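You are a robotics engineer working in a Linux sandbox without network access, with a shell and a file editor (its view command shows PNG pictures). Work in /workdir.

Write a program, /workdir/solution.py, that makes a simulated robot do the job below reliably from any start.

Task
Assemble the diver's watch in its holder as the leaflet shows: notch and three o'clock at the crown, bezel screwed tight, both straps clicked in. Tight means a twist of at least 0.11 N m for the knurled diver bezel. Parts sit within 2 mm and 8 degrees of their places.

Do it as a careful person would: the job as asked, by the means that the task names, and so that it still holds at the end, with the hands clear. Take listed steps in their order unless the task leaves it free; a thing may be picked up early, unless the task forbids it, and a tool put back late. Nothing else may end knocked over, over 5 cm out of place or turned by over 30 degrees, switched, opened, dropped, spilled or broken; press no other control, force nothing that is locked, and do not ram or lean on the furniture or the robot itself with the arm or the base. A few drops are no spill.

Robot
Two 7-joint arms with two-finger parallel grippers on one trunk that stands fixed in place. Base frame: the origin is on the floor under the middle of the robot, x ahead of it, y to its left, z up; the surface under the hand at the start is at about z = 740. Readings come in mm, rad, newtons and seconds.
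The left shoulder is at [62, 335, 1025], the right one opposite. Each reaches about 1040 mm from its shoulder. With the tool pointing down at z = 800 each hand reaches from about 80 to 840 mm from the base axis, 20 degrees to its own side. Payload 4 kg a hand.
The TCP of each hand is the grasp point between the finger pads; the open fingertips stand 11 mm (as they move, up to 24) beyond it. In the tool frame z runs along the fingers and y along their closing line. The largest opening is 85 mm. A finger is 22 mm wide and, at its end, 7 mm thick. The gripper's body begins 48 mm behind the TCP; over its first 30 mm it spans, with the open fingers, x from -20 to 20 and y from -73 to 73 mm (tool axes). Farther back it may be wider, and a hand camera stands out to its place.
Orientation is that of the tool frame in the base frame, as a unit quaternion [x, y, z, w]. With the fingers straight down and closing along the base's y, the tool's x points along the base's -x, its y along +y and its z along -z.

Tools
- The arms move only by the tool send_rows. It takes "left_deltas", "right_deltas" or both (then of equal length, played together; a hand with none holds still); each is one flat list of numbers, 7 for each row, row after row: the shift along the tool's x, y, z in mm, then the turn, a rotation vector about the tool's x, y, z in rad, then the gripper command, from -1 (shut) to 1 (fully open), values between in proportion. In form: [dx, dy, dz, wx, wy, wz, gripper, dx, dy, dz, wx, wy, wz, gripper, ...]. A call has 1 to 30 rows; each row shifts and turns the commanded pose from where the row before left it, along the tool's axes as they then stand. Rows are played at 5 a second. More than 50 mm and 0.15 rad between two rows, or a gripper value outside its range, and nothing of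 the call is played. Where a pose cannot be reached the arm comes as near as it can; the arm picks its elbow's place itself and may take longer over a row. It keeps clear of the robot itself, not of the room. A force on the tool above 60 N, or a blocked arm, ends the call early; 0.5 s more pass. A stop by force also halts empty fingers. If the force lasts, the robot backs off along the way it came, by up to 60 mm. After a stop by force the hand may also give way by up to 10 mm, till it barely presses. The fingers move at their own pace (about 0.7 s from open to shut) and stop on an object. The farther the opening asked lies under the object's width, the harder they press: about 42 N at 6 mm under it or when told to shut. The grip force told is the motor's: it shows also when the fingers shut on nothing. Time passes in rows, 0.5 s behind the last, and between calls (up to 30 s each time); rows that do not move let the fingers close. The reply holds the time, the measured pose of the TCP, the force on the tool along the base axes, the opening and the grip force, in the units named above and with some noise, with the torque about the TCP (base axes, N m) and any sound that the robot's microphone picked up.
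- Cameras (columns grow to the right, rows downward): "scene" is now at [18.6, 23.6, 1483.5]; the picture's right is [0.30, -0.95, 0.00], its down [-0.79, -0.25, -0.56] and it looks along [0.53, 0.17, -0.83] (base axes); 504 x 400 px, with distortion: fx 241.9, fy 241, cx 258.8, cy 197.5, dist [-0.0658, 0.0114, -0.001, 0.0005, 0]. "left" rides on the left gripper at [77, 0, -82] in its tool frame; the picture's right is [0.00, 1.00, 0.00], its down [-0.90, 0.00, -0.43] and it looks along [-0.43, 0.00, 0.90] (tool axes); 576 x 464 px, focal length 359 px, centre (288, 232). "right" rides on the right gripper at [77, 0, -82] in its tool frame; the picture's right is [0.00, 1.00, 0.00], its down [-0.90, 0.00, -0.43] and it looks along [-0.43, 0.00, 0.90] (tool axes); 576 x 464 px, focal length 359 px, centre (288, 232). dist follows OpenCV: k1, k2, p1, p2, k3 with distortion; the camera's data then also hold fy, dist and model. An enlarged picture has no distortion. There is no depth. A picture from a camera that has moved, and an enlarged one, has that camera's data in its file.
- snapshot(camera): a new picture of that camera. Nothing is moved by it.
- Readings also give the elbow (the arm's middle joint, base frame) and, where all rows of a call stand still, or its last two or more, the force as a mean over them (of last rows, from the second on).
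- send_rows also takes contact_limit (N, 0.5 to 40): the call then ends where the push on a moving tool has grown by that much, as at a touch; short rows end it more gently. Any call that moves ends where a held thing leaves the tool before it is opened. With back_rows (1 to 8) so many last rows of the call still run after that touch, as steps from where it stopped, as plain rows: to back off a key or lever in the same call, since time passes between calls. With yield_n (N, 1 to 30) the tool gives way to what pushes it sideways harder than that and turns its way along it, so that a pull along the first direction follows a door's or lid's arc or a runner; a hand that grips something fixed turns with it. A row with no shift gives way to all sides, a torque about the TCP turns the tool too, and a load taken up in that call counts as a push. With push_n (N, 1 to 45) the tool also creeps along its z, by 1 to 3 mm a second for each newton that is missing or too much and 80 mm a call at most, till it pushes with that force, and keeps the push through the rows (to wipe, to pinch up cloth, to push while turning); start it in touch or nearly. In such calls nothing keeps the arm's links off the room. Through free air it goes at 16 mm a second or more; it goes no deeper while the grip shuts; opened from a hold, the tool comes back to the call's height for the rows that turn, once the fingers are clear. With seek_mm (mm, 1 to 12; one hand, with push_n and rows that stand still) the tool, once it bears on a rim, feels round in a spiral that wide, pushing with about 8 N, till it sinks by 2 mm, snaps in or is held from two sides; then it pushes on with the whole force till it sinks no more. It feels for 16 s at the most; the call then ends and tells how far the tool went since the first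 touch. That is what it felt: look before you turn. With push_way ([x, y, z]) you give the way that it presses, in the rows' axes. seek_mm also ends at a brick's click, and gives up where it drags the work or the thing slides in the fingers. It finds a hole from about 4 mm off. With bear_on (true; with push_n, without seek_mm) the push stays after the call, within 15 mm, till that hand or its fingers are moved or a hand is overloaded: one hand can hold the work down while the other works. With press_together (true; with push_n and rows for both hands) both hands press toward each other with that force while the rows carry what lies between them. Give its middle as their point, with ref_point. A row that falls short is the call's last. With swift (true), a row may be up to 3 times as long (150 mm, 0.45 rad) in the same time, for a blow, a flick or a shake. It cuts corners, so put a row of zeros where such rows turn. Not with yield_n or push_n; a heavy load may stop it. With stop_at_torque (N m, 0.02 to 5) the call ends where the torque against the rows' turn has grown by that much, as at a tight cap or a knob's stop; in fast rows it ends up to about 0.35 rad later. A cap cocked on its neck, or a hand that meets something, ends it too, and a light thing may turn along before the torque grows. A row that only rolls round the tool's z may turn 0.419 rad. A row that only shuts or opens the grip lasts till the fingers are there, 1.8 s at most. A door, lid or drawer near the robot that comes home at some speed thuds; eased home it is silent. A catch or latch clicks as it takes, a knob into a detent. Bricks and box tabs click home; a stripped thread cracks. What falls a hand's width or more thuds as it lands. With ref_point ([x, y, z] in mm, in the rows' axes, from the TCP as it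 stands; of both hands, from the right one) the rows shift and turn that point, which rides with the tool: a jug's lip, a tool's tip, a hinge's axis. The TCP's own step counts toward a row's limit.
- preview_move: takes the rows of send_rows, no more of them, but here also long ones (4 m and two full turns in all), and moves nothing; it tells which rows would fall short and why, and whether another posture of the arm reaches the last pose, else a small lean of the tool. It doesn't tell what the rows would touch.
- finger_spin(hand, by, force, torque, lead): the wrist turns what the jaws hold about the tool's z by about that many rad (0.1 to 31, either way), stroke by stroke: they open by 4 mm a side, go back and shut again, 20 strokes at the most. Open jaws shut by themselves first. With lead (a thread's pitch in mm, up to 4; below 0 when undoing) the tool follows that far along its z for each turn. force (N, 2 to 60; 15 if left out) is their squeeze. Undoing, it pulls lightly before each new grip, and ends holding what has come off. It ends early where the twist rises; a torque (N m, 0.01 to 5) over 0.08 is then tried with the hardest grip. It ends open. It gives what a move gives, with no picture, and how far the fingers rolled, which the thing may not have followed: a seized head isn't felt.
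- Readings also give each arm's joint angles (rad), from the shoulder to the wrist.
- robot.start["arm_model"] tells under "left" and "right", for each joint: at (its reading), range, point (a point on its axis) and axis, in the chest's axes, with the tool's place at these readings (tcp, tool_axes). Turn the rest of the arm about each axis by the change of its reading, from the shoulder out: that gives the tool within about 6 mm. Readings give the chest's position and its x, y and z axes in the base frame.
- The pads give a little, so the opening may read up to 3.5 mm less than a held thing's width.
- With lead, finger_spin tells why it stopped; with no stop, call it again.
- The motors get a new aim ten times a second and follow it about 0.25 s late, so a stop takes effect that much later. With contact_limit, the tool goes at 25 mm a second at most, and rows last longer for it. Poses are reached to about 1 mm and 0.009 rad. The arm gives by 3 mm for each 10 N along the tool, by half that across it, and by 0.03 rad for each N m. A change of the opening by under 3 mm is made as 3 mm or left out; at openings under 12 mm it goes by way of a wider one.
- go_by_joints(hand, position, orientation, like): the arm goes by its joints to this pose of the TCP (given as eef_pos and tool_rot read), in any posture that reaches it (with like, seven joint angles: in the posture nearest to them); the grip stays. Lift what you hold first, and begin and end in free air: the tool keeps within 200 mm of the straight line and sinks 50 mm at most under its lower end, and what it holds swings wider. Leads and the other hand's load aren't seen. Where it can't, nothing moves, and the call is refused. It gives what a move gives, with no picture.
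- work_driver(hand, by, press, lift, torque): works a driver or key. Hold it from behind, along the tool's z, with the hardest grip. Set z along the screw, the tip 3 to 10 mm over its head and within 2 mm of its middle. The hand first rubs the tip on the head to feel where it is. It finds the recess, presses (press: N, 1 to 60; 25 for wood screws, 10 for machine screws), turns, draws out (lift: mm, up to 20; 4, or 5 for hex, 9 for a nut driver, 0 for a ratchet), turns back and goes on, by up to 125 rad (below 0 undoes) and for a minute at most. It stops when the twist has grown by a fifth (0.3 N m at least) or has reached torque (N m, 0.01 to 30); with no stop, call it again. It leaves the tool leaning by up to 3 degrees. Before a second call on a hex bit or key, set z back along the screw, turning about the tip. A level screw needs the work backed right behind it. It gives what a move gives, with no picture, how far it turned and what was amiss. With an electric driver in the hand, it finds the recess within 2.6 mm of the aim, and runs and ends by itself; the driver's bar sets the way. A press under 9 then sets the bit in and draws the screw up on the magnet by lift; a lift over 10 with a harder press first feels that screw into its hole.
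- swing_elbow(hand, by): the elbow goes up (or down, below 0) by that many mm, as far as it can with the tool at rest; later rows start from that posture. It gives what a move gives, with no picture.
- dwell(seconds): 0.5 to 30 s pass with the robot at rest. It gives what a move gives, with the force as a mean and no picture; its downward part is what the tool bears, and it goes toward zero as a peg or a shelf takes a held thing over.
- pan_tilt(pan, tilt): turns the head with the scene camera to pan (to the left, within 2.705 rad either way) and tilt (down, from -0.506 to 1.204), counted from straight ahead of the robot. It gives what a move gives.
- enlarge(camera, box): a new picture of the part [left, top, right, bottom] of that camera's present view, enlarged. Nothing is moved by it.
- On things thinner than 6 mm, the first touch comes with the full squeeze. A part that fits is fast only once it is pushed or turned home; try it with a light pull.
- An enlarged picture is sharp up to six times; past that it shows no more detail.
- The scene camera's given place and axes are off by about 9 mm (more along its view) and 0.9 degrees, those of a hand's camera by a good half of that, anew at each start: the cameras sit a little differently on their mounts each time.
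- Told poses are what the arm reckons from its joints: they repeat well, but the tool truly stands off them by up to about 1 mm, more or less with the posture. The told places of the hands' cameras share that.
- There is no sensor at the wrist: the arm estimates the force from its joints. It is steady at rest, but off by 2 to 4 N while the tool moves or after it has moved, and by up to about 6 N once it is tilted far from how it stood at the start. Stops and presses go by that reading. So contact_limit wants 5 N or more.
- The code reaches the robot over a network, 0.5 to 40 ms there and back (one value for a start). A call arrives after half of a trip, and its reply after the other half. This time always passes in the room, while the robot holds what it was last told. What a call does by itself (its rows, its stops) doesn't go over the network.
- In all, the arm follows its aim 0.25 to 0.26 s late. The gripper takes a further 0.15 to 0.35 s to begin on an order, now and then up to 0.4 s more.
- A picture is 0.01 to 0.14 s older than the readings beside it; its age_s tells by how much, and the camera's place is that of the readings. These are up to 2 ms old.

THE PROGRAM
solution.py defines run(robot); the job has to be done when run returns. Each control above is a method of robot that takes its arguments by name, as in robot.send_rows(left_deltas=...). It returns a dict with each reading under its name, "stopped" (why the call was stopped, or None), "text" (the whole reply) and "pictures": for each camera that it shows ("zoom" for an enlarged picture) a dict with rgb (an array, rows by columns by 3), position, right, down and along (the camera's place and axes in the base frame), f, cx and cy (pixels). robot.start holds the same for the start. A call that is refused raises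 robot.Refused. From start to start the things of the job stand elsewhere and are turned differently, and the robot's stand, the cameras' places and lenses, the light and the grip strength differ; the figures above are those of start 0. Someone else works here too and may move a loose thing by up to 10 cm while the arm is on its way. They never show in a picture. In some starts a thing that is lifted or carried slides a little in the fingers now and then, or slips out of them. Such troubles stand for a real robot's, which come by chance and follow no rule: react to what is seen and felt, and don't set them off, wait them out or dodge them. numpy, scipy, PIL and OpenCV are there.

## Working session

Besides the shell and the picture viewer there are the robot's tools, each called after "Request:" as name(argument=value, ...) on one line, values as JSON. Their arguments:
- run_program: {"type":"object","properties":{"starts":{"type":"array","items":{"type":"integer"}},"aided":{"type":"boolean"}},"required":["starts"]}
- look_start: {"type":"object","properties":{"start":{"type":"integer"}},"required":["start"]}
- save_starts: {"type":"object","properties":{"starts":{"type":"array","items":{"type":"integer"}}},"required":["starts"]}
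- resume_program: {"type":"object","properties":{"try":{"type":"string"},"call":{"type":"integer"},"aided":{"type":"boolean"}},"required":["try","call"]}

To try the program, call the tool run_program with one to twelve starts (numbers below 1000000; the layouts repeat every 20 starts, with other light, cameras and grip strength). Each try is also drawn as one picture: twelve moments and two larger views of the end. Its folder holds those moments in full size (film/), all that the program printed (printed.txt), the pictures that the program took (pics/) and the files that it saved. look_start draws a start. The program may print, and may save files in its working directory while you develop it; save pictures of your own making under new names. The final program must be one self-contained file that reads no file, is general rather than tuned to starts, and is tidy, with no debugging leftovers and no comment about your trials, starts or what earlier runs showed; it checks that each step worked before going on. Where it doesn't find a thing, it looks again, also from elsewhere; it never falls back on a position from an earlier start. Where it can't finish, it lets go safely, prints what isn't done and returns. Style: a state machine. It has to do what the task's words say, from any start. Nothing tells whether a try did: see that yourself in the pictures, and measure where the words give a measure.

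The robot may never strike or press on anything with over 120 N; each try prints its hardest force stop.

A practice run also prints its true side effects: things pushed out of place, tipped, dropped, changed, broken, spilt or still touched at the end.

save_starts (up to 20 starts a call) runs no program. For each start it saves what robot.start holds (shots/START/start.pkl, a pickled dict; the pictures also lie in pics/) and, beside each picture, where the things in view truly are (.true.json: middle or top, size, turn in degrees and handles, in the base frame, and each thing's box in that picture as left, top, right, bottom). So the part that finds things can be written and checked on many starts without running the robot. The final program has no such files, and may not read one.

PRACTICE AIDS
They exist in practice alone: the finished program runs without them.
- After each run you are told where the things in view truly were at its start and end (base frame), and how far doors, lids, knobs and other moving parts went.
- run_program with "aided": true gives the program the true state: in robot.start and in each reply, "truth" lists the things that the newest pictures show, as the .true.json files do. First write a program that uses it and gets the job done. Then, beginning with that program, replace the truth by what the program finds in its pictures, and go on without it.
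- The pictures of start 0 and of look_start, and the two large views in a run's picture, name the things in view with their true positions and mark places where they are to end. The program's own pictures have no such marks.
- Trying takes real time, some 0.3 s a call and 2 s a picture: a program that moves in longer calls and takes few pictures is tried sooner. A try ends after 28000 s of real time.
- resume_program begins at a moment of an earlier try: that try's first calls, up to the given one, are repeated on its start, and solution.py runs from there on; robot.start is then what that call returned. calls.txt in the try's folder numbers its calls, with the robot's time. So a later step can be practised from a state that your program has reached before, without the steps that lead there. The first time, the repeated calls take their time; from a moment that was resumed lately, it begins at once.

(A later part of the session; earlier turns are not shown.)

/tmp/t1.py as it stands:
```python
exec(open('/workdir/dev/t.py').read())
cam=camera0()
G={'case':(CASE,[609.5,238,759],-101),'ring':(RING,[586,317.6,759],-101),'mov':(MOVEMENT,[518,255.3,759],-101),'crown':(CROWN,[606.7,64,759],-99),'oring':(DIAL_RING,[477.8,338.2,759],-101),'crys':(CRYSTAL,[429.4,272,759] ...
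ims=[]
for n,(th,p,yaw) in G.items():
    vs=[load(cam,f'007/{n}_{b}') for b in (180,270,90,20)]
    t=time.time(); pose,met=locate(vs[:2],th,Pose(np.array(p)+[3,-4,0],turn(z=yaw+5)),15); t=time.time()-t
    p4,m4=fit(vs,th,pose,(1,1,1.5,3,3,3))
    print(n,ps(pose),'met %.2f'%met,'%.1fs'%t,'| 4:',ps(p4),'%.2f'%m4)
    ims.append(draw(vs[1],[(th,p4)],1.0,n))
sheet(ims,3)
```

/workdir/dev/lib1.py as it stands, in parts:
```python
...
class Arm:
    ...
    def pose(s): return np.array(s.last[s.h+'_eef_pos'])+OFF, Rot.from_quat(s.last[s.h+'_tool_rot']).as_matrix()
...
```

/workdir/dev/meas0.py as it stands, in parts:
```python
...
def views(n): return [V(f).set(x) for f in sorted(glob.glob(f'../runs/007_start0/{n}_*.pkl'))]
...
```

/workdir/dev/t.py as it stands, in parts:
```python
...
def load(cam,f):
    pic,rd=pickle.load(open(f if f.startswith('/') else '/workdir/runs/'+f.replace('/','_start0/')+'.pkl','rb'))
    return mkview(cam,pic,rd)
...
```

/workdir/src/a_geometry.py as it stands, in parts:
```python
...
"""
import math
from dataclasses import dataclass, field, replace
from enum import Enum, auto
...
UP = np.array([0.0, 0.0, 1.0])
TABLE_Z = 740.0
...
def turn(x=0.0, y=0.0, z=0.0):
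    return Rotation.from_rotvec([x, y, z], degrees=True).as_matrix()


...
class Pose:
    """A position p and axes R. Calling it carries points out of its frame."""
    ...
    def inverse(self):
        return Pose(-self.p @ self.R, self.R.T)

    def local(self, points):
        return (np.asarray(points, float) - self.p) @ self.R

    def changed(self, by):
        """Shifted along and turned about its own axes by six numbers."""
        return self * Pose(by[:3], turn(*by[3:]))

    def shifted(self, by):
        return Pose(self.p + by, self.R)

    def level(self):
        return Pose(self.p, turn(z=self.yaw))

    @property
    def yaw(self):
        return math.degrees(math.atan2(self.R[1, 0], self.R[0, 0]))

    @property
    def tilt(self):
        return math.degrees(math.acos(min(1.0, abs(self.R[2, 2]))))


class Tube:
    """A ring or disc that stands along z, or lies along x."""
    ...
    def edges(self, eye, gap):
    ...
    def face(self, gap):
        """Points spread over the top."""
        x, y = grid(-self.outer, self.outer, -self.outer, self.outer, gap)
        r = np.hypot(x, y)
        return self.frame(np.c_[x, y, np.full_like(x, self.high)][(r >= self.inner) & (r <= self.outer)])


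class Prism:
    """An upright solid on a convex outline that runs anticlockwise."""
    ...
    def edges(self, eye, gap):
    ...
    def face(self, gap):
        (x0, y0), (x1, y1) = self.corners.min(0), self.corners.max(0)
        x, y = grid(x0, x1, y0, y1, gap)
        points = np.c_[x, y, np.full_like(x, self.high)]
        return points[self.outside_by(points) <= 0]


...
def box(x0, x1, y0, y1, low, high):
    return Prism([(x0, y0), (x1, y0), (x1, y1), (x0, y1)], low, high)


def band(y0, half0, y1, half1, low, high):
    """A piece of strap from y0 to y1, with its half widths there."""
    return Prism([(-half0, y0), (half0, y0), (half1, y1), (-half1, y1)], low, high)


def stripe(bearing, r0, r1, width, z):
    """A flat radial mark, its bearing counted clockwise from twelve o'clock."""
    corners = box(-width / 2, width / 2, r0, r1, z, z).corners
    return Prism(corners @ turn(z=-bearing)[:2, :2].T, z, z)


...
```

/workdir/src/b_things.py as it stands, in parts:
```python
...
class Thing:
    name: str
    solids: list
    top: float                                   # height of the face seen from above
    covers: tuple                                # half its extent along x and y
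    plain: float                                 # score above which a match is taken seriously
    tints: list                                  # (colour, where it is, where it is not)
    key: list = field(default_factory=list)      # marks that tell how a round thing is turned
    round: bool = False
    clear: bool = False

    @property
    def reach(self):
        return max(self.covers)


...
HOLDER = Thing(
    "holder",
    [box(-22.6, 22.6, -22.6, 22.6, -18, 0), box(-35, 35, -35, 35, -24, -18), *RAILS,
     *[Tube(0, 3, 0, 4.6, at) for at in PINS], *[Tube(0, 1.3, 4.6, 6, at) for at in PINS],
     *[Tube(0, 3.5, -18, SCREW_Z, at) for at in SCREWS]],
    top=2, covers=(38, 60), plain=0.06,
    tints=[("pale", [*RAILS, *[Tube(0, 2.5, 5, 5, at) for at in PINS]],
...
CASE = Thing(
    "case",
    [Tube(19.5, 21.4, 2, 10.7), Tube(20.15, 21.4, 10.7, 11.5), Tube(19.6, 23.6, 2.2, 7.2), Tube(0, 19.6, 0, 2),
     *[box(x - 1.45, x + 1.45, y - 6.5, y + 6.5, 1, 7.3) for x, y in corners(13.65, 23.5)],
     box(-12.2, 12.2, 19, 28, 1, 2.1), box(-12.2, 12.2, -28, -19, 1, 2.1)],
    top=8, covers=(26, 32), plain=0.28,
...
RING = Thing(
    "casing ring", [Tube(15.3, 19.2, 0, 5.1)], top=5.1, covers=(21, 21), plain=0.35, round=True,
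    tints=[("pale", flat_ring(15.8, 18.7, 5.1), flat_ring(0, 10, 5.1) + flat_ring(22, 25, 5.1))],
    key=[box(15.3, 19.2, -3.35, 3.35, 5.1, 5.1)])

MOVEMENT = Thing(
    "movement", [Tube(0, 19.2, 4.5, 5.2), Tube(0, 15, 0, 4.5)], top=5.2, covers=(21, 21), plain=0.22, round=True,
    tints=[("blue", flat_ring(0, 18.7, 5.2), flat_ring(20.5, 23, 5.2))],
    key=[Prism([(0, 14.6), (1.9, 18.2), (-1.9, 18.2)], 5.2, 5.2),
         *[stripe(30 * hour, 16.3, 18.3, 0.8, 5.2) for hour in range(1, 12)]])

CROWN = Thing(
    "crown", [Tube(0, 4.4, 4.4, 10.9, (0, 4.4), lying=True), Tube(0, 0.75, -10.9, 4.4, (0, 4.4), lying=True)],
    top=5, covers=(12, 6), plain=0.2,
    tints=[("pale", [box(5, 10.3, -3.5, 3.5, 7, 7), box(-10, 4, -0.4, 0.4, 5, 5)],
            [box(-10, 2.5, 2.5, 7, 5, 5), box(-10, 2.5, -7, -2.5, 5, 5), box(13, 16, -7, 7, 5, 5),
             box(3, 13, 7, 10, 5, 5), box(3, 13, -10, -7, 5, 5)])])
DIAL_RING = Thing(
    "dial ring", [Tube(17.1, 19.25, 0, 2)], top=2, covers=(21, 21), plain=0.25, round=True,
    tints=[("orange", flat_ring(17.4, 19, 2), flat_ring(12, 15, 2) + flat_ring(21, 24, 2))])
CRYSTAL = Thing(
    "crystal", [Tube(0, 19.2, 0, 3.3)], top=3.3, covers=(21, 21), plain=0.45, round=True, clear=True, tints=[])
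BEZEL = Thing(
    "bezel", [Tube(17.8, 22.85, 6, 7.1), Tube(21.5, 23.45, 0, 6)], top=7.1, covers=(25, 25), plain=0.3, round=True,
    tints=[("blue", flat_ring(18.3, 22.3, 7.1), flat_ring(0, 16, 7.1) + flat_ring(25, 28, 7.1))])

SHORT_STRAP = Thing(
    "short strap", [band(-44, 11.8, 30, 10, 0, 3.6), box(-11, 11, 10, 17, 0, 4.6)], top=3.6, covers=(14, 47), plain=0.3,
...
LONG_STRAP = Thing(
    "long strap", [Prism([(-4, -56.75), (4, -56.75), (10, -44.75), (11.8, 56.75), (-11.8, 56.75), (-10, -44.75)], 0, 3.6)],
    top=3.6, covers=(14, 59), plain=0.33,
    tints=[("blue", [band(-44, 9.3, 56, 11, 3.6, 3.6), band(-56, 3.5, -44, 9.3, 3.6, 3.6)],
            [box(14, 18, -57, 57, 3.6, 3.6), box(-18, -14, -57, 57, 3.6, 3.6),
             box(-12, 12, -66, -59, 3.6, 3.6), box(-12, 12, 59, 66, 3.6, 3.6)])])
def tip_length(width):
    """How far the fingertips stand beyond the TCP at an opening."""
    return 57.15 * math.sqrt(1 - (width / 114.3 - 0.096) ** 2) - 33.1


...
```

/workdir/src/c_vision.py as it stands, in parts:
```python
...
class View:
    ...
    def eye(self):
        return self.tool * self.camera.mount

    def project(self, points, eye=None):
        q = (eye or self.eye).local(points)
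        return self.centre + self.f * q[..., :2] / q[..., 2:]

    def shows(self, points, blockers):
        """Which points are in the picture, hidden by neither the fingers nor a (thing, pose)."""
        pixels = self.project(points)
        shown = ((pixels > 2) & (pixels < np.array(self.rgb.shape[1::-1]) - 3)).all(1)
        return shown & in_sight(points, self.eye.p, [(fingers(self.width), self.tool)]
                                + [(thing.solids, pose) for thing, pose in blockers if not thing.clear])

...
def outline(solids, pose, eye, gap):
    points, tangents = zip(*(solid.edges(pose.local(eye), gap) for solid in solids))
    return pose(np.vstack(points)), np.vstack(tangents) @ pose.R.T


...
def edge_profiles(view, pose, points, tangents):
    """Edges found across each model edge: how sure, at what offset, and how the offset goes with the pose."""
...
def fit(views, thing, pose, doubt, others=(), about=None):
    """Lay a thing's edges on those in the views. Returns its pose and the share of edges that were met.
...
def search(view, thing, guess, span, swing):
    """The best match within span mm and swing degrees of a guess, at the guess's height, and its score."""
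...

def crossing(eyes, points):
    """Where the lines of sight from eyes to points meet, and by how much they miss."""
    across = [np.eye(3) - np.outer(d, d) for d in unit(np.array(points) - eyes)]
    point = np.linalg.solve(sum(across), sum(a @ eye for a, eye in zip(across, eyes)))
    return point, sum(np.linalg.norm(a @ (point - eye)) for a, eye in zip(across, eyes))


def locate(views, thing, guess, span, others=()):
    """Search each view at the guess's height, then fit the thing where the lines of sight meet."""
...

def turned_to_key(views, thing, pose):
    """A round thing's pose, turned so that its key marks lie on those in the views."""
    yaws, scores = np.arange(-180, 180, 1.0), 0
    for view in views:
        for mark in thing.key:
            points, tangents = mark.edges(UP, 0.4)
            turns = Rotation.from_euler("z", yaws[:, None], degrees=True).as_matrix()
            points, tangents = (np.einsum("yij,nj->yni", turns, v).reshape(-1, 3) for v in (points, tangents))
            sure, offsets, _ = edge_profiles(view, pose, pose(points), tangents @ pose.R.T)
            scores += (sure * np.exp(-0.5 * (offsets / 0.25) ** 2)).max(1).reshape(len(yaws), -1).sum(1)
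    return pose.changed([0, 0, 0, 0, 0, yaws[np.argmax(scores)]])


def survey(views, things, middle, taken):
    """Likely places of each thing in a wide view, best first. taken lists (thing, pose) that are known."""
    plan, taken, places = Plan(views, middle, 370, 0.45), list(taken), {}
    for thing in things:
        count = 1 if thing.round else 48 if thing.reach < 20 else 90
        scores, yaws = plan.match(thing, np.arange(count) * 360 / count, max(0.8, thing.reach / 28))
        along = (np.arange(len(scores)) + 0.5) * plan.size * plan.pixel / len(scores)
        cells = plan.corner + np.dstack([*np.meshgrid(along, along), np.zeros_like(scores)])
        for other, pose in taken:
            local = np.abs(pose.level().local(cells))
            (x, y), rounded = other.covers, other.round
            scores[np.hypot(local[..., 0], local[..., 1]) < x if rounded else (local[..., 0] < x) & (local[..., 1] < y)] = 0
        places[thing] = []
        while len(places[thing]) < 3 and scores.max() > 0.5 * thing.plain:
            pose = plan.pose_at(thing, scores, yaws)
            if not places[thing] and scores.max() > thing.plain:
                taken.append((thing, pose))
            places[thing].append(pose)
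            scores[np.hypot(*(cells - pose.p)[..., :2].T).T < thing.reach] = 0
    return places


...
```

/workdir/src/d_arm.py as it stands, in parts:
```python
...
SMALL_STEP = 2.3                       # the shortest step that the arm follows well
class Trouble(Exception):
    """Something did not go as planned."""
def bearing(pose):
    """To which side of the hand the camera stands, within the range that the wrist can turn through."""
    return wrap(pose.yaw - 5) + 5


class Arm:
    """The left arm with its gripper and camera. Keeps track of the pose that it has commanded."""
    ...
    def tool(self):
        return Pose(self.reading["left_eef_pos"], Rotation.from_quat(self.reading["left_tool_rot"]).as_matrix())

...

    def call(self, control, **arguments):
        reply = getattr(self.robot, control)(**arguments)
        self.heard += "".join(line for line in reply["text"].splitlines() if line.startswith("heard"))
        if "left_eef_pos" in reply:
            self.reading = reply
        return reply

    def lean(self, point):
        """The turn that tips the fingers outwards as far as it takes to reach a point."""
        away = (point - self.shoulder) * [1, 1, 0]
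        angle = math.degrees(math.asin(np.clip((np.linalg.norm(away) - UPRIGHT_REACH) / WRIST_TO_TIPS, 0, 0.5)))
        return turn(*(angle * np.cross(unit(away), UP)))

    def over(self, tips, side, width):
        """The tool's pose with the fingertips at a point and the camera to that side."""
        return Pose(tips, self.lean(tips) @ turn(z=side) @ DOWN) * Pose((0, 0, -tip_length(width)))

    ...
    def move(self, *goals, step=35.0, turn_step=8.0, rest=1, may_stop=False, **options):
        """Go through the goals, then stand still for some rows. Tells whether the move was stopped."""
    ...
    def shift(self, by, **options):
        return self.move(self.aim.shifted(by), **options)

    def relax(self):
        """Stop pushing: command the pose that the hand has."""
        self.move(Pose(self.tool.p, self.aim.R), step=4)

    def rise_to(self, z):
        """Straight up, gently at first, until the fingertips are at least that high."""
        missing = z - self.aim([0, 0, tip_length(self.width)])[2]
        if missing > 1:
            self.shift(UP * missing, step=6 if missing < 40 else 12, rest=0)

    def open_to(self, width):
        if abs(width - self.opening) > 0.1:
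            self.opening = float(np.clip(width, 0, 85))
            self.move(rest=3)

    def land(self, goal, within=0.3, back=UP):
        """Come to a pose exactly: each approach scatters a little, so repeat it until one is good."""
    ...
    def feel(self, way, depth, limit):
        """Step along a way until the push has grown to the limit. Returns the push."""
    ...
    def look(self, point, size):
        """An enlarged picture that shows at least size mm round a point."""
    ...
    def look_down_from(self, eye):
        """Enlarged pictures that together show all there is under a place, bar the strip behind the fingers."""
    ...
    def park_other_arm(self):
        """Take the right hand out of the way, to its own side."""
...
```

View /tmp/m.png

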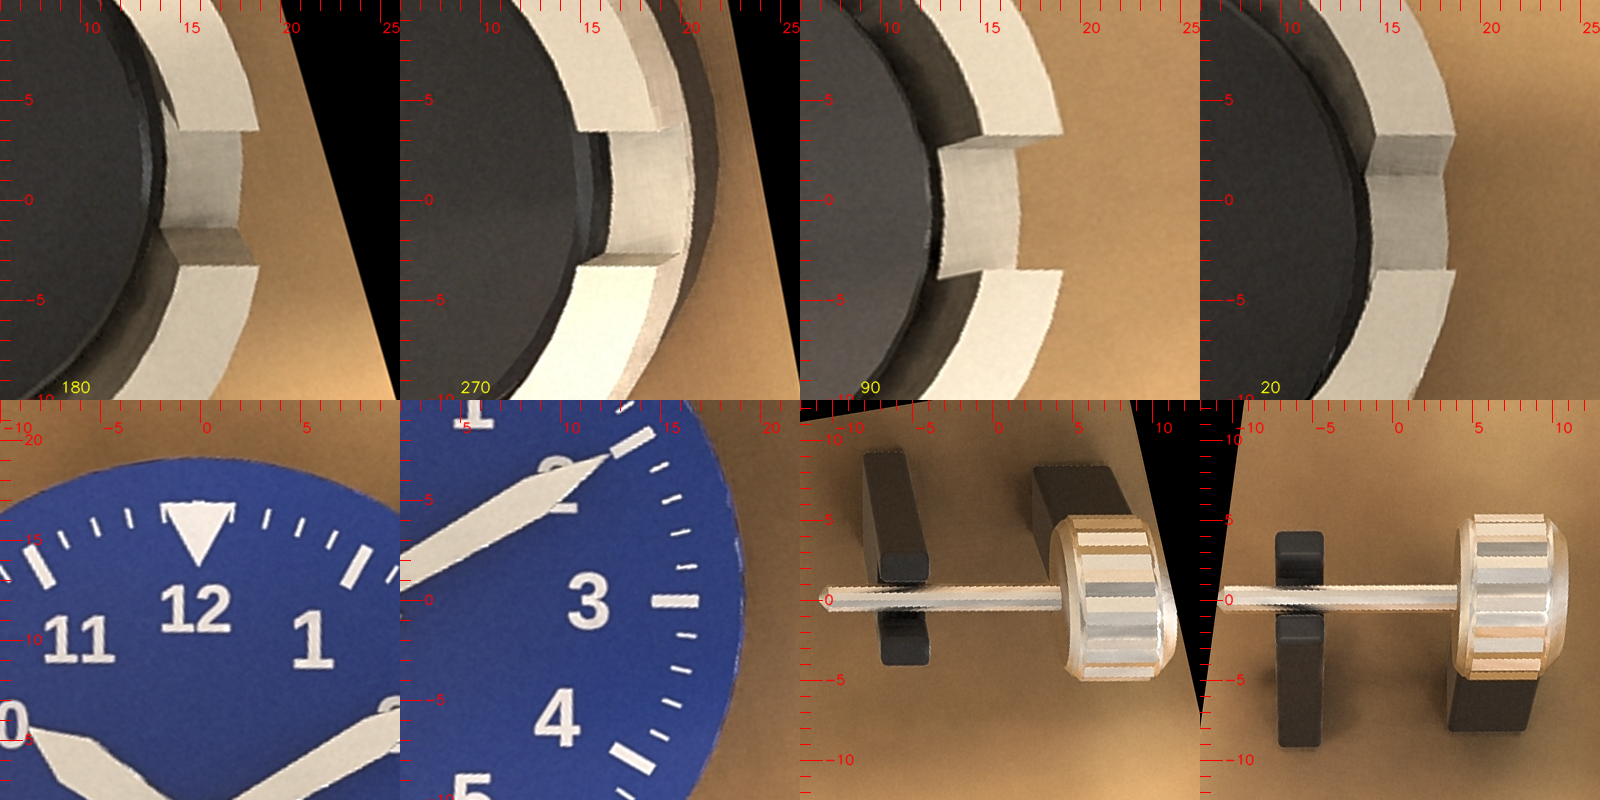

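```bash
cd /workdir; python3 - <<'E'
p='src/b_things.py'; s=open(p).read()
s=s.replace('''    key: list = field(default_factory=list)      # marks that tell how a round thing is turned
''','''    key: list = field(default_factory=list)      # edges that tell how a round thing is turned
    blank: list = field(default_factory=list)    # edges that are missing at its key
''')
s=s.replace('''    key=[box(15.3, 19.2, -3.35, 3.35, 5.1, 5.1)])''','''    key=[line((15, y), (18.9, y), 5.1) for y in (-3.35, 3.35)],
    blank=[line((x, -2.5), (x, 2.5), 5.1) for x in (15.2, 19.1)])''')
s=s.replace('''    key=[Prism([(0, 14.6), (1.9, 18.2), (-1.9, 18.2)], 5.2, 5.2),
         *[stripe(30 * hour, 16.3, 18.3, 0.8, 5.2) for hour in range(1, 12)]])''','''    key=[Prism([(0, 13.7), (1.75, 16.85), (-1.75, 16.85)], 5.2, 5.2),
         *[stripe(30 * hour, 14.55, 16.85, 0.7, 5.2) for hour in range(1, 12)]],
    blank=[stripe(0, 15.2, 16.6, 0.7, 5.2)])''')
s=s.replace('''    "crown", [Tube(0, 4.4, 4.4, 10.9, (0, 4.4), lying=True), Tube(0, 0.75, -10.9, 4.4, (0, 4.4), lying=True)],
''','''    "crown", [Tube(0, radius, x0, x1, (0, 4.4), lying=True)
              for radius, x0, x1 in ((4.35, 4.9, 9.7), (3.2, 9.7, 10.9), (0.65, -10.9, 4.9))],
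''')
open(p,'w').write(s)
p='src/a_geometry.py'; s=open(p).read()
s=s.replace('''def band(''','''def line(start, end, z):
    return Prism([start, end], z, z)


def band(''')
open(p,'w').write(s)
p='src/c_vision.py'; s=open(p).read()
old=s[s.index("def turned_to_key("):s.index("def survey(")]
new='''def turned_to_key(views, thing, pose):
    """A round thing's pose, turned so that its key lies on the one in the views."""
    yaws, scores = np.arange(-180, 180, 1.0), 0
    turns = Rotation.from_euler("z", yaws[:, None], degrees=True).as_matrix()
    for marks, weight in ((thing.key, 1), (thing.blank, -0.5)):
        points, tangents = (np.einsum("yij,nj->yni", turns, vectors).reshape(-1, 3)
                            for vectors in outline(marks, Pose(), UP, 0.6))
        for view in views:
            sure, offsets, _ = edge_profiles(view, pose, pose(points), tangents @ pose.R.T)
            scores += weight * (sure * np.exp(-0.5 * (offsets / 0.25) ** 2)).max(1).reshape(len(yaws), -1).sum(1)
    return pose.changed([0, 0, 0, 0, 0, yaws[np.argmax(scores)]])


'''
s=s.replace(old,new)
open(p,'w').write(s)
E
python3 /tmp/t1.py
python3 - <<'E'
import json,glob,numpy as np
for i in range(20):
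    T={}
    for f in glob.glob(f'/workdir/shots/{i}/pics/*.true.json'):
        j=json.load(open(f)); j=j['things'] if isinstance(j,dict) else j
        for t in j: T[t['name']]=t
    print(i,[(n.split()[-1][:4],*map(int,T[n]['centre'][:2]),int(T[n]['foot_top_z'][0]),int(T[n]['yaw'])) for n in ('case parts board','strap parts board','leaflet') if n in T])
E
```

```text
case [609.65 238.07 758.91] yaw -100.57 tilt 0.65 met 0.46 3.1s | 4: [609.64 237.94 759.02] yaw -100.45 tilt 0.44 0.37
ring [586.21 317.37 759.12] yaw -100.80 tilt 0.11 met 0.84 0.4s | 4: [586.1  317.42 758.93] yaw -100.86 tilt 0.42 0.69
0 [('boar', 530, 290, 740, -101), ('boar', 507, 38, 740, -99), ('leaf', 833, 199, 740, -95)]
1 [('boar', 572, 297, 740, -86)]
2 [('boar', 451, 287, 740, -93), ('boar', 491, 12, 740, -74)]
3 [('boar', 535, 330, 740, -96), ('boar', 506, 10, 740, -101), ('leaf', 819, 226, 740, -84)]
4 [('boar', 571, 369, 740, -78), ('boar', 550, 7, 740, -71)]
5 [('boar', 535, 327, 740, -85), ('boar', 499, 8, 740, -90)]
6 [('boar', 462, 285, 740, -87), ('boar', 486, 0, 740, -72)]
7 [('boar', 520, 413, 740, -81), ('boar', 544, 121, 740, -72)]
8 [('boar', 577, 306, 740, -90), ('boar', 590, -19, 740, -113)]
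9 [('boar', 442, 311, 740, -120), ('boar', 455, 27, 740, -81), ('leaf', 730, 239, 740, -85)]
10 [('boar', 594, 327, 740, -94), ('boar', 604, 3, 740, -81)]
11 [('boar', 445, 296, 740, -88), ('boar', 462, 33, 740, -87)]
12 [('boar', 457, 313, 740, -85), ('boar', 444, -8, 740, -114)]
13 [('boar', 540, 363, 740, -105), ('boar', 505, 21, 740, -110)]
14 [('boar', 424, 283, 740, -87), ('boar', 486, -18, 740, -116)]
15 [('boar', 538, 299, 740, -99), ('boar', 560, -17, 740, -82)]
16 [('boar', 493, 382, 740, -97), ('boar', 543, 107, 740, -75)]
17 [('boar', 505, 310, 740, -77), ('boar', 481, 13, 740, -79), ('leaf', 785, 37, 740, -91)]
18 [('boar', 551, 351, 740, -103), ('boar', 469, 51, 740, -107)]
19 [('boar', 451, 331, 740, -96), ('boar', 424, 34, 740, -69), ('leaf', 739, 113, 740, -83)]Traceback (most recent call last):
  File "/tmp/t1.py", line 7, in <module>
    t=time.time(); pose,met=locate(vs[:2],th,Pose(np.array(p)+[3,-4,0],turn(z=yaw+5)),15); t=time.time()-t
                            ~~~~~~^^^^^^^^^^^^^^^^^^^^^^^^^^^^^^^^^^^^^^^^^^^^^^^^^^^^^^^
  File "/workdir/src/c_vision.py", line 251, in locate
    pose = turned_to_key(views, thing, fit(views, replace(thing, key=[]), pose, (1, 1, 1.5, 3, 3, 0.01), others)[0])
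  File "/workdir/src/c_vision.py", line 263, in turned_to_key
    sure, offsets, _ = edge_profiles(view, pose, pose(points), tangents @ pose.R.T)
                       ~~~~~~~~~~~~~^^^^^^^^^^^^^^^^^^^^^^^^^^^^^^^^^^^^^^^^^^^^^^^
  File "/workdir/src/c_vision.py", line 173, in edge_profiles
    xx, xy, yy = cv2.split(cv2.remap(view.structure, spots, None, cv2.INTER_LINEAR))
                           ~~~~~~~~~^^^^^^^^^^^^^^^^^^^^^^^^^^^^^^^^^^^^^^^^^^^^^^^
cv2.error: OpenCV(4.12.0) /io/opencv/modules/imgproc/src/imgwarp.cpp:1713: error: (-215:Assertion failed) dst.cols < SHRT_MAX && dst.rows < SHRT_MAX && src.cols < SHRT_MAX && src.rows < SHRT_MAX in function 'remap'
```

```bash
cd /workdir; python3 - <<'E'
p='src/c_vision.py'; s=open(p).read()
s=s.replace('''    for marks, weight in ((thing.key, 1), (thing.blank, -0.5)):
        points, tangents = (np.einsum("yij,nj->yni", turns, vectors).reshape(-1, 3)
                            for vectors in outline(marks, Pose(), UP, 0.6))
        for view in views:
''','''    for mark in thing.key + thing.blank:
        weight = 1 if mark in thing.key else -0.5
        points, tangents = (np.einsum("yij,nj->yni", turns, vectors).reshape(-1, 3) for vectors in mark.edges(UP, 0.6))
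        for view in views:
''')
open(p,'w').write(s)
E
cat > src/e_job.py <<'E'
# ---------------------------------------------------------------- the job

class State(Enum):
    """For each part: FIND, PICK, one way of putting it, CHECK, then perhaps one way of fastening it."""
    FIND_HOLDER = auto()
    CALIBRATE = auto()
    FIND = auto()
    PICK = auto()
    SET_DOWN = auto()
    SLIDE_IN = auto()
    LAY_ON = auto()
    CHECK = auto()
    CENTRE = auto()
    TIGHTEN = auto()
    CLICK = auto()
    NEXT = auto()
    FINISH = auto()
    GIVE_UP = auto()
    END = auto()


@dataclass(eq=False)
class Step:
    thing: Thing
    seat: tuple                  # where it belongs, in the frame of the case
    hold: tuple                  # where the fingertips take it, in its own frame
    side: float                  # to which side of it the camera stands then
    width: float                 # the opening that holds it
    put: State
    fasten: State = State.NEXT
    drop: float = 0.0            # how far above its seat it is let go
    proud: float = 0.0           # how far above its seat it rests until it is fastened


STEPS = [
    Step(CASE, (0, 0, 0), (0, 0, 3), 90, 46.3, State.SET_DOWN, drop=0.3),
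    Step(RING, (0, 0, 2), (0, 0, 3), 0, 37.7, State.SET_DOWN, drop=6.9),
    Step(MOVEMENT, (0, 0, 2.5), (0, 0, 3.2), 0, 38, State.SET_DOWN, drop=6.2),
    Step(CROWN, (19.4, 0, 0.3), (16.15, 0, 1.6), 0, 8.3, State.SLIDE_IN),
    Step(DIAL_RING, (0, 0, 7.8), (0, 0, -0.8), 0, 37.7, State.SET_DOWN, drop=4.8),
    Step(CRYSTAL, (0, 0, 9.9), (0, 0, 0.3), 0, 38.3, State.SET_DOWN, drop=1.7),
    Step(BEZEL, (0, 0, 7.2), (0, 0, 1.5), 0, 46.5, State.LAY_ON, State.TIGHTEN, proud=1.0),
    Step(SHORT_STRAP, (0, 68.5, 2.1), (0, -25.5, -0.5), 90, 23.4, State.LAY_ON, State.CLICK, proud=1.2),
    Step(LONG_STRAP, (0, -81.25, 2.1), (0, 38.25, -0.5), 90, 23.4, State.LAY_ON, State.CLICK, proud=1.2)]
SURVEY_ORDER = [BEZEL, DIAL_RING, RING, CASE, LONG_STRAP, SHORT_STRAP, MOVEMENT, CROWN, CRYSTAL]

OUTLOOKS = [(450, 180, 1200), (400, 60, 1160), (400, 300, 1160), (560, 60, 1160), (560, 300, 1160)]
HOLDER_HEIGHT = 24.0
LEVELS = (-5, -15, -24, 2, 11)        # what a part may lie on, from the holder's top: stand, board, mat, rail, watch
CLEAR = 25.0                          # fingertips this far above the holder's top pass over everything
ASIDE = (-45, 40, 0)                  # between the two places from which a thing is looked at
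RIM = 11.5                            # height of the case
SQUEEZE = 2.8
MAX_TROUBLES = 8


class Assembly:
    def __init__(self, robot):
        self.robot, self.arm = robot, Arm(robot)
        self.steps = list(STEPS)
        self.outlooks = itertools.cycle(OUTLOOKS)
        self.overview = None          # the latest wide views
        self.holder = None            # poses in the base frame
        self.case = None
        self.part = None
        self.places = {}              # where each part may be, the likeliest first
        self.held = None              # the part's pose in the tool frame while it is held
        self.placed = False           # the part has been let go at its seat
        self.troubles = 0

    def run(self):
        state = State.FIND_HOLDER
        while state is not State.END:
            try:
                state = getattr(self, state.name.lower())()
            except (Trouble, self.robot.Refused) as trouble:
                state = self.recover(state, trouble)

    @property
    def step(self):
        return self.steps[0]

    @property
    def seat(self):
        return (self.case or self.holder) * Pose(self.step.seat)

    @property
    def watch(self):
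        """The parts that are in place, with their poses."""
        return [(step.thing, self.case * Pose(step.seat)) for step in STEPS if step not in self.steps]

    # ------------------------------------------------------------ moving and looking

    def travel(self, tips, side):
        """Up, then across to above a point, clear of everything."""
        arm, z = self.arm, max(tips[2], self.holder.p[2] + CLEAR)
        arm.rise_to(self.holder.p[2] + CLEAR - 2)
        if self.held is None:
            arm.opening = 85.0
        arm.move(arm.over([*tips[:2], z], side, 0 if self.held is None else arm.width))

    def views_of(self, point, side, size):
        views = []
        for aside in (ASIDE, (0, 0, 0)):
            self.travel(point + turn(z=side) @ aside, side)
            views.append(self.arm.look(point, size))
        return views

    def look_round(self, things, taken):
        """Take wide views from the next outlook and note where the things may be."""
        self.overview = self.arm.look_down_from(next(self.outlooks))
        self.read_overview(things, taken)

    def read_overview(self, things, taken):
        top = self.holder.p[2] if self.holder else TABLE_Z + HOLDER_HEIGHT
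        self.places = survey(self.overview, things, [*self.overview[0].eye.p[:2], top], taken)

    def inspect(self, guess):
        """The part's pose if it lies near a guess, or None."""
        thing = self.step.thing
        side = (self.holder.yaw if thing.round else guess.yaw) + self.step.side
        views = self.views_of(guess([0, 0, thing.top]), side, 2 * thing.reach + 30)
        found = []
        for level in LEVELS:
            top = on_level(views[-1].eye.p, guess([0, 0, thing.top]), self.holder.p[2] + level + thing.top)
            pose = Pose((top + guess.p) / 2, guess.R)
            pose.p[2] = self.holder.p[2] + level
            found.append(locate(views, thing, pose, 20, self.watch))
            if found[-1][1] > 1.3 * thing.sure:
                break
        pose, met = max(found, key=lambda result: result[1])
        return pose if met > thing.sure else None

    def measure_case(self, views):
        """Where the case stands in the play that the holder gives it. Tells whether it is there at all."""
        covered = BEZEL in dict(self.watch)
        thing = CLOSED_CASE if covered else CASE
        others = [(other, pose) for other, pose in self.watch if other not in (CASE, BEZEL)]
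        pose, met = fit(views, thing, self.case or self.holder, (1, 1, 0.7, 1, 1, 2.5), others)
        off = self.holder.inverse() * pose
        if met < thing.sure or np.linalg.norm(off.p) > 2.5 or off.tilt > 3:
            return False
        self.case = Pose([*pose.p[:2], self.holder.p[2]], turn(z=pose.yaw))
        return True

    def measure_hold(self):
        """Look how the part sits in the fingers now."""
        arm, thing = self.arm, self.step.thing
        self.need_hold()
        expected = arm.tool * self.held
        view = arm.look(expected([0, 0, thing.top / 2]), 2 * thing.reach + 22)
        fingertips = Pose(arm.tips, arm.tool.R)
        (pose, met), (slid, slid_met) = (fit([view], thing, expected, doubt, about=fingertips)
                                         for doubt in ((0.4, 0.2, 0.3, 0.3, 1.5, 1), (3, 0.3, 2, 0.5, 8, 5)))
        if slid_met > 1.2 * met:
            pose, met = slid, slid_met
        if met > 0.6 * thing.sure:
            self.held = arm.tool.inverse() * pose

    def need_hold(self):
        if not self.arm.holds:
            self.places[self.step.thing] = [(self.arm.tool * self.held).level(), *self.places[self.step.thing]]
            self.held = None
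            raise Trouble("it slipped out of the fingers")

    def carry_to(self, target):
        """Bring the part above a pose, and return the tool's pose that puts it there."""
        arm = self.arm
        goal = target * self.held.inverse()
        self.travel(goal([0, 0, tip_length(arm.width)]), goal.yaw)
        self.measure_hold()
        return target * self.held.inverse()

    def let_go(self):
        self.need_hold()
        self.arm.open_to(self.step.width + 8)
        self.held, self.placed = None, True
        return State.CHECK

    # ------------------------------------------------------------ getting ready

    def find_holder(self):
        self.arm.park_other_arm()
        self.holder = None
        self.look_round([HOLDER], [])
        if not self.places[HOLDER]:
            raise Trouble("the holder is not in sight")
        self.holder = self.places[HOLDER][0]
        return State.CALIBRATE

    def calibrate(self):
        """Learn how the camera sits on the hand from views of the holder, and the height by touching it."""
        arm, first, sightings = self.arm, self.holder, []
        for side, aside in ((0, (0, 0, 45)), (0, (-60, 45, 45)), (90, (0, 0, 45)), (90, (-50, -45, 110)),
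                            (-90, (0, 0, 110)), (-90, (-60, 45, 45)), (-90, (0, 0, 35))):
            self.travel(self.holder.p + turn(z=side) @ aside, side)
            view = arm.look(self.holder([0, 0, -10]), 125)
            guesses = [search(view, HOLDER, self.holder.shifted(UP * z), 25, 3)[0]
                       for z in ((-8, 0, 8) if len(sightings) < 3 else (0,))]
            seen, met = max((fit([view], HOLDER, guess, (2, 2, 5, 1, 1, 2)) for guess in guesses), key=lambda result: result[1])
            if met > HOLDER.sure:
                sightings.append((view, view.eye, seen))
                self.holder, miss = calibrate(arm.camera, arm.told_mount, first, sightings)
        if len(sightings) < 6 or miss > 0.5:
            raise Trouble("the views of the holder do not agree")
        self.holder = self.holder.level()
        lower = self.touch(self.holder.p + UP * 15, self.holder.yaw, 30) - self.holder.p[2]
        self.holder = self.holder.shifted(UP * lower)
        arm.camera.mount = arm.camera.mount.shifted(-UP * lower)
        arm.camera.white = whiteness(sightings[-1][0], self.holder)
        self.read_overview(SURVEY_ORDER, [(HOLDER, self.holder)])
        return State.FIND

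    def touch(self, above, side, depth):
        """The height of what the shut fingers meet under a point."""
        arm = self.arm
        self.travel(above, side)
        arm.open_to(0)
        arm.move(arm.over(above, side, 0), step=8)
        if arm.feel(-UP, depth, 5) < 5:
            raise Trouble("the fingers met nothing")
        return arm.tips[2]

    # ------------------------------------------------------------ one part

    def find(self):
        thing, self.placed = self.step.thing, False
        for outlooks_left in range(len(OUTLOOKS), -1, -1):
            while self.places[thing]:
                self.part = self.inspect(self.places[thing].pop(0))
                if self.part:
                    self.places[thing].insert(0, self.part)
                    return State.PICK
            if outlooks_left:
                left = [step.thing for step in self.steps]
                self.look_round([thing for thing in SURVEY_ORDER if thing in left], [(HOLDER, self.holder), *self.watch])
        print(f"The {thing.name} is nowhere to be seen.")
        return State.GIVE_UP

    def pick(self):
        arm, step, part = self.arm, self.step, self.part
        if step.thing.round and not step.thing.key:
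            part = self.part = part.changed([0, 0, 0, 0, 0, self.holder.yaw - part.yaw])
        side = part.yaw + step.side
        grip = arm.over(part(step.hold), side, step.width)
        self.travel(part(step.hold), side)
        arm.open_to(step.width + 9)
        arm.move(grip.shifted(UP * 5), step=5, contact_limit=12)
        arm.land(grip)
        arm.open_to(step.width - SQUEEZE)
        if not arm.holds or abs(arm.width - step.width) > 2.5:
            raise Trouble("the fingers did not get hold of it")
        held = arm.tool.inverse() * part
        square = turn(x=-math.degrees(math.asin(held.R[1, 2]))) @ held.R
        self.held = Pose(held(step.hold) * [1, 0, 1] - square @ step.hold, square)
        arm.heard = ""
        return step.put

    def set_down(self):
        """Lower the part as far as the fingers can go with it, and let it drop the rest."""
        goal = self.carry_to(self.seat.shifted(UP * self.step.drop))
        self.arm.move(goal.shifted(UP * 8), step=6, rest=0)
        self.arm.land(goal)
        return self.let_go()

    def slide_in(self):
        """Line the crown's stem up with the hole, and push it in until the knob meets the case."""
        arm, outwards, run_up = self.arm, self.case.R[:, 0], 17.5
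        goal = self.carry_to(self.seat.shifted(outwards * run_up))
        arm.move(goal.shifted(3 * outwards), step=5, contact_limit=12)
        arm.land(goal, back=outwards)
        arm.feel(-outwards, run_up + 4, 3.5)
        if self.seat.local((arm.tool * self.held).p)[0] > 1.5:
            arm.move(goal.shifted(3 * outwards), step=4)
            raise Trouble("the stem does not go into its hole")
        arm.relax()
        return self.let_go()

    def lay_on(self):
        """Lower the part until it bears on the case."""
        arm, step = self.arm, self.step
        goal = self.carry_to(self.seat.shifted(UP * (step.proud + 5)))
        arm.move(goal.shifted(UP * 5), step=6, rest=0)
        arm.land(goal)
        arm.feel(-UP, 9, 3)
        if self.seat.local(arm.tool(self.held(step.hold)))[2] - step.hold[2] > step.proud + 1.2:
            raise Trouble("it catches on the case")
        arm.relax()
        return self.let_go()

    def check(self):
        """Look whether the part has come to rest at its seat."""
        step = self.step
        point = (self.seat.p + self.holder.p) / 2 + UP * 6
        views = self.views_of(point, self.holder.yaw, 70 + np.linalg.norm(step.seat[:2]))
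        if not self.measure_case(views):
            if step.thing is not CASE:
                raise Trouble("the case is not seated in the holder")
            off = Pose(UP * 99)
        elif step.thing is CASE:
            return State.NEXT
        else:
            rest = self.seat.shifted(UP * step.proud)
            pose, met = fit(views, step.thing, rest, (1, 1, 1.5, 2, 2, 3 if step.thing.key or not step.thing.round else 0.01), self.watch)
            off = rest.inverse() * pose
            if met > 0.6 * step.thing.sure and np.linalg.norm(off.p) < 1.5 and off.tilt < 3 and abs(off.yaw) < 5:
                return step.fasten
        self.places[step.thing].insert(0, self.seat)
        self.placed = False
        raise Trouble("it is not at its seat")

    def tighten(self):
        """Screw the bezel down in strokes that keep clear of the crown, until it takes a firm twist."""
        arm, step, tips = self.arm, self.step, self.case([0, 0, 8.6])
        start, end = (arm.over(tips, self.holder.yaw + swing, step.width) for swing in (48, -48))
        self.travel(tips, bearing(start))
        snug = False
        for _ in range(24):
            arm.open_to(step.width + 8)
            arm.land(start, within=0.5)
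            if not snug:
                arm.open_to(step.width - SQUEEZE - 0.7)
                snug = arm.move(end, turn_step=5.7, may_stop=True, stop_at_torque=0.2)
                continue
            arm.open_to(step.width - 10)
            idle = arm.twist
            for angle in range(3, 96, 3):
                arm.move(Pose(start.p, turn(z=-angle) @ start.R), rest=2)
                if arm.twist - idle > 0.3:
                    arm.move(Pose(start.p, turn(z=4.5 - angle) @ start.R))
                    arm.open_to(step.width + 8)
                    return State.NEXT
            snug = False
        raise Trouble("the bezel does not get tight")

    def click(self):
        """Press the strap's end down between the lugs, leaning on the bezel so that the case cannot tip."""
        arm = self.arm
        outwards = self.case.R[:, 1] * np.sign(self.step.seat[1])
        side = self.case.yaw + 90
        self.travel(self.case.p + outwards * 35.2, side)
        arm.open_to(0)
        arm.land(arm.over(self.case.p + outwards * 35.2 + UP * 9.5, side, 0))
        arm.move(rest=2)
        idle, push = arm.force, np.zeros(3)
        for _ in range(18):
            if "snap" in arm.heard or push[2] > 46:
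                break
            inwards = np.clip((max(5, 0.45 * (push[2] + 4)) - push @ outwards) / 1.5, -2, 3)
            arm.shift(-UP * SMALL_STEP - outwards * inwards, rest=2)
            push = arm.force - idle
        arm.move(Pose(arm.tool.p + outwards, arm.aim.R), step=4)
        if "snap" not in arm.heard:
            self.places[self.step.thing].insert(0, self.seat)
            self.placed = False
            raise Trouble("it does not click in")
        return State.NEXT

    def next(self):
        done = self.steps.pop(0)
        self.placed, self.troubles = False, 0
        if done.fasten is not State.NEXT:
            self.measure_case(self.views_of(self.case.p + UP * 6, self.holder.yaw, 80))
        return State.FIND if self.steps else State.FINISH

    # ------------------------------------------------------------ ending

    def finish(self):
        self.arm.rise_to(self.holder.p[2] + 150)
        return State.END

    def recover(self, state, trouble):
        """Get the hand free, and choose where to take up the work again."""
        print(f"{state.name}, {self.step.thing.name if self.steps else 'watch'}: {trouble}")
        self.troubles += 1
        if state is State.GIVE_UP:
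            return State.END
        if self.troubles > MAX_TROUBLES:
            return State.GIVE_UP
        if state in (State.FIND_HOLDER, State.CALIBRATE):
            return State.FIND_HOLDER
        if self.held is not None:
            return self.step.put
        self.arm.open_to(max(self.arm.opening, self.step.width + 8))
        return State.CHECK if self.placed else State.FIND

    def give_up(self):
        print("Not done:", ", ".join(step.thing.name for step in self.steps))
        self.arm.rise_to(TABLE_Z + 170)
        return State.END


def run(robot):
    Assembly(robot).run()
E
python3 - <<'E'
p='/workdir/src/a_geometry.py'; s=open(p).read()
s=s.replace("import math\n","import itertools\nimport math\n")
open(p,'w').write(s)
p='/workdir/src/b_things.py'; s=open(p).read()
s=s.replace('''    round: bool = False
''','''    sure: float = 0.25                           # share of its edges that a true fit meets at the least
    round: bool = False
''')
s=s.replace("top=2, covers=(38, 60), plain=0.06,","top=2, covers=(38, 60), plain=0.06, sure=0.15,")
s=s.replace('''SHORT_STRAP = Thing(''','''CLOSED_CASE = replace(CASE, solids=[*CASE.solids, Tube(17.8, 22.85, 13.2, 14.3), Tube(0, 23.45, 7.2, 13.2)])

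SHORT_STRAP = Thing(''')
open(p,'w').write(s)
p='/workdir/src/c_vision.py'; s=open(p).read()
s=s.replace('''def crossing(''','''def on_level(eye, point, z):
    """Where the line of sight to a point meets a height."""
    return eye + (point - eye) * (z - eye[2]) / (point[2] - eye[2])


def whiteness(view, holder):
    """The colour in which the camera shows the holder's pale rails and pins."""
    points = holder(np.vstack([solid.face(2) for solid in HOLDER.tints[0][1]]))
    columns, rows = np.rint(view.project(points[view.shows(points, [])])).astype(int).T
    colour = np.median(view.rgb[rows, columns], axis=0)
    return np.float32(colour / colour.mean())


def crossing(''')
open(p,'w').write(s)
p='/workdir/src/d_arm.py'; s=open(p).read()
s=s.replace('''    def call(self''','''    @property
    def twist(self):
        return self.reading["left_moment"][2]

    @property
    def holds(self):
        return self.reading["left_grip_force"] > 4 and self.width > self.opening + 0.8

    def call(self''')
s=s.replace("return Pose(tips, self.lean(tips) @","return Pose(tips, self.lean(np.array(tips)) @")
open(p,'w').write(s)
E
python3 /tmp/t1.py; grep -h -E "grip |more|turned" runs/016_start0/printed.txt runs/017_start0/printed.txt | cut -c1-230 | tail -32
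```

```text
case [609.65 238.07 758.91] yaw -100.57 tilt 0.65 met 0.46 3.1s | 4: [609.64 237.94 759.02] yaw -100.45 tilt 0.44 0.37
ring [586.21 317.37 759.12] yaw -100.80 tilt 0.11 met 0.84 0.4s | 4: [586.1  317.42 758.93] yaw -100.86 tilt 0.42 0.69
mov [518.17 255.31 759.27] yaw -100.83 tilt 0.38 met 0.82 0.5s | 4: [518.18 255.23 759.39] yaw -100.81 tilt 0.18 0.69
crown [606.67  63.8  758.96] yaw -98.52 tilt 2.71 met 0.51 0.2s | 4: [606.83  64.08 759.09] yaw -99.00 tilt 0.98 0.47
oring [477.99 337.86 759.19] yaw -96.00 tilt 0.60 met 0.63 0.2s | 4: [477.93 337.93 759.1 ] yaw -96.01 tilt 0.35 0.59
crys [430.21 272.11 758.21] yaw -95.98 tilt 2.20 met 0.54 0.1s | 4: [429.85 272.   758.29] yaw -95.99 tilt 0.40 0.50
bezel [594.53 -12.08 758.77] yaw -94.00 tilt 0.34 met 0.63 0.3s | 4: [594.54 -12.22 758.91] yaw -94.01 tilt 0.28 0.56
short [470.02  80.56 758.9 ] yaw -99.15 tilt 1.67 met 0.55 1.0s | 4: [469.98  80.55 758.78] yaw -99.26 tilt 0.59 0.50
long [456.25  10.03 759.08] yaw -99.14 tilt 1.72 met 0.63 1.1s | 4: [456.    10.01 759.24] yaw -99.09 tilt 2.05 0.57
spin t 254.7 [519.8  153.65 802.3 ] err [0. 0. 0.] [0. 0. 0.] F [-0.52, 0.24, -0.12] M [-0.17, -0.09, -0.06] w 0.0 33.0 ['fingers rolled: 1.571', 'strokes: 2', 'stopped: the grip shut on nothing']
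{'stopped': 'the grip shut on nothing', 'time_s': 254.7, 'fingers rolled': 1.571, 'strokes': 2, 'pictures': {}}
grip 0 t 224.5 [521.   154.45 794.3 ] err [-0.25 -0.28  0.15] [3.3  3.02 0.99] F [0.79, 0.03, 1.23] M [-0.17, 0.19, -0.06] w 46.8 20.1 []
turned t 230.4 [520.7  154.95 794.5 ] err [-0.63  0.12  0.57] [ 1.43 -3.73  5.33] F [1.14, -1.46, 0.46] M [0.17, 0.19, -0.01] w 46.8 20.0 []
grip 1 t 242.8 [521.4  154.55 794.2 ] err [ 0.07 -0.28  0.07] [0.72 1.87 0.99] F [0.07, -0.25, -0.06] M [-0.01, 0.0, -0.03] w 46.8 20.2 []
turned t 247.5 [521.1  154.55 794.  ] err [-0.23 -0.28  0.07] [ 0.72 -1.87  1.6 ] F [0.72, 0.08, 0.09] M [0.08, 0.11, -0.06] w 46.8 20.5 []
grip 2 t 262.3 [521.2  154.65 794.3 ] err [-0.13 -0.18  0.17] [ 0.72  1.87 -1.6 ] F [0.43, -0.99, 1.08] M [0.07, 0.01, -0.08] w 46.8 20.2 []
turned t 268.2 [521.2  154.95 794.1 ] err [-0.13  0.12  0.17] [ 1.43 -3.73 -5.44] F [0.18, 0.33, 0.73] M [-0.02, 0.02, -0.2] w 46.8 20.3 []
grip 3 t 277.5 [521.1  154.95 794.4 ] err [-0.23  0.12  0.27] [-1.15  2.58  0.99] F [-0.09, 0.42, 2.7] M [-0.18, 0.02, -0.04] w 46.8 19.0 []
turned t 283.0 [521.1  155.05 794.3 ] err [-0.23  0.22  0.37] [ 5.17 -2.3  -0.99] F [-0.49, -0.54, 0.47] M [0.07, -0.1, -0.15] w 46.8 18.6 []
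grip 4 t 295.6 [521.5  154.75 794.2 ] err [ 0.17 -0.08  0.07] [-1.15  2.58 -5.33] F [-0.17, -0.12, 0.73] M [-0.05, -0.09, -0.01] w 46.3 20.2 []
turned t 299.9 [521.1  154.65 794.  ] err [-0.23 -0.18  0.07] [ 2.58 -1.15 -2.86] F [0.22, 0.49, -0.2] M [-0.05, 0.1, -0.17] w 46.3 19.7 []
grip 5 t 311.4 [521.1  154.75 794.6 ] err [-0.23 -0.08  0.47] [ 0.43 -4.45  0.99] F [-0.26, 0.12, 0.06] M [-0.27, 0.04, -0.12] w 46.8 20.6 []
turned t 318.1 [521.2  155.05 794.3 ] err [-0.13  0.22  0.37] [ 1.87  0.72 -2.86] F [0.49, -0.86, 0.14] M [0.04, 0.09, -0.03] w 46.8 20.0 []
grip 6 t 330.7 [521.7  154.65 794.2 ] err [ 0.37 -0.18  0.07] [ 1.87 -0.72 -5.33] F [-0.25, -0.47, 1.13] M [-0.01, -0.06, -0.03] w 46.8 21.8 []
turned t 335.0 [521.2  154.65 794.  ] err [-0.13 -0.18  0.07] [-0.43 -4.45 -2.86] F [-1.15, -1.02, 0.31] M [-0.05, -0.11, -0.1] w 46.8 22.2 []
grip 7 t 352.0 [521.5  155.35 794.1 ] err [ 0.08  0.34 -0.02] [ 0.    0.   -5.33] F [-0.06, -0.07, -0.07] M [-0.1, -0.05, -0.02] w 46.3 20.3 []
turned t 355.0 [521.3  155.45 794.1 ] err [0. 0. 0.] [0. 0. 0.] F [0.6, 0.1, 0.4] M [-0.07, 0.09, -0.04] w 46.3 19.6 ['stopped in row 11 (left hand): the torque grew by the amount asked; the commanded pose is now the measured one'
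more 1 t 356.3 [521.8  155.35 794.1 ] err [ 0.47  0.52 -0.03] [ 2.81 -0.3   7.75] F [0.08, 1.63, 0.54] M [0.05, 0.07, 0.0] w 46.3 20.0 []
more 2 t 357.6 [521.9  155.25 794.1 ] err [ 0.57  0.42 -0.03] [4.38 0.9  6.75] F [-0.16, 2.22, 0.71] M [0.02, 0.06, 0.06] w 46.3 20.4 []
more 3 t 358.9 [522.   155.35 794.1 ] err [ 0.67  0.52 -0.03] [0.   0.   7.31] F [0.18, 2.83, 0.89] M [-0.06, 0.14, 0.13] w 46.3 20.1 []
more 4 t 360.2 [522.   155.35 794.1 ] err [ 0.67  0.52 -0.03] [ 1.61  1.19 10.68] F [1.65, 0.95, 0.27] M [-0.06, 0.23, 0.15] w 46.3 19.8 []
more 5 t 361.6 [522.1  155.35 794.1 ] err [ 0.77  0.52 -0.03] [ 4.42  0.73 12.45] F [0.75, 2.28, 0.92] M [-0.03, 0.2, 0.15] w 46.3 20.1 []
more 6 t 362.9 [522.1  155.45 794.  ] err [ 0.77  0.62 -0.13] [-2.79  0.48  5.83] F [0.18, 1.96, 0.55] M [0.01, 0.12, 0.15] w 46.3 19.1 []
more 7 t 364.2 [522.   155.35 794.1 ] err [ 0.67  0.52 -0.03] [ 2.78 -0.52  9.24] F [2.33, 1.78, 0.1] M [0.05, 0.06, 0.2] w 46.3 19.9 []
more 8 t 365.5 [522.   155.35 794.1 ] err [ 0.67  0.52 -0.03] [ 1.11 -1.67 12.14] F [0.46, 0.34, 0.03] M [-0.04, -0.09, 0.2] w 46.3 19.6 []
more 9 t 366.8 [522.   155.35 794.1 ] err [ 0.67  0.52 -0.03] [0.   0.   9.48] F [0.0, 0.04, 0.02] M [-0.1, -0.1, 0.17] w 46.3 19.2 []
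more 10 t 368.1 [522.   155.45 794.  ] err [ 0.67  0.62 -0.13] [ 0.    0.   12.34] F [0.21, -0.07, 0.17] M [-0.08, -0.01, 0.16] w 46.3 19.5 []
more 11 t 369.4 [522.1  155.35 794.  ] err [ 0.77  0.52 -0.13] [0.   0.   9.68] F [0.65, 0.27, 0.25] M [-0.11, 0.06, 0.16] w 46.3 20.0 []
more 12 t 370.7 [521.9  155.35 794.1 ] err [ 0.57  0.52 -0.03] [ 1.02 -1.72 12.53] F [3.44, 0.63, -0.16] M [-0.1, 0.04, 0.17] w 46.3 19.8 []
more 13 t 372.0 [521.9  155.35 794.1 ] err [ 0.57  0.52 -0.03] [ 1.   -1.73 10.92] F [1.7, 1.92, -0.23] M [-0.03, 0.17, 0.17] w 46.3 19.8 []
```

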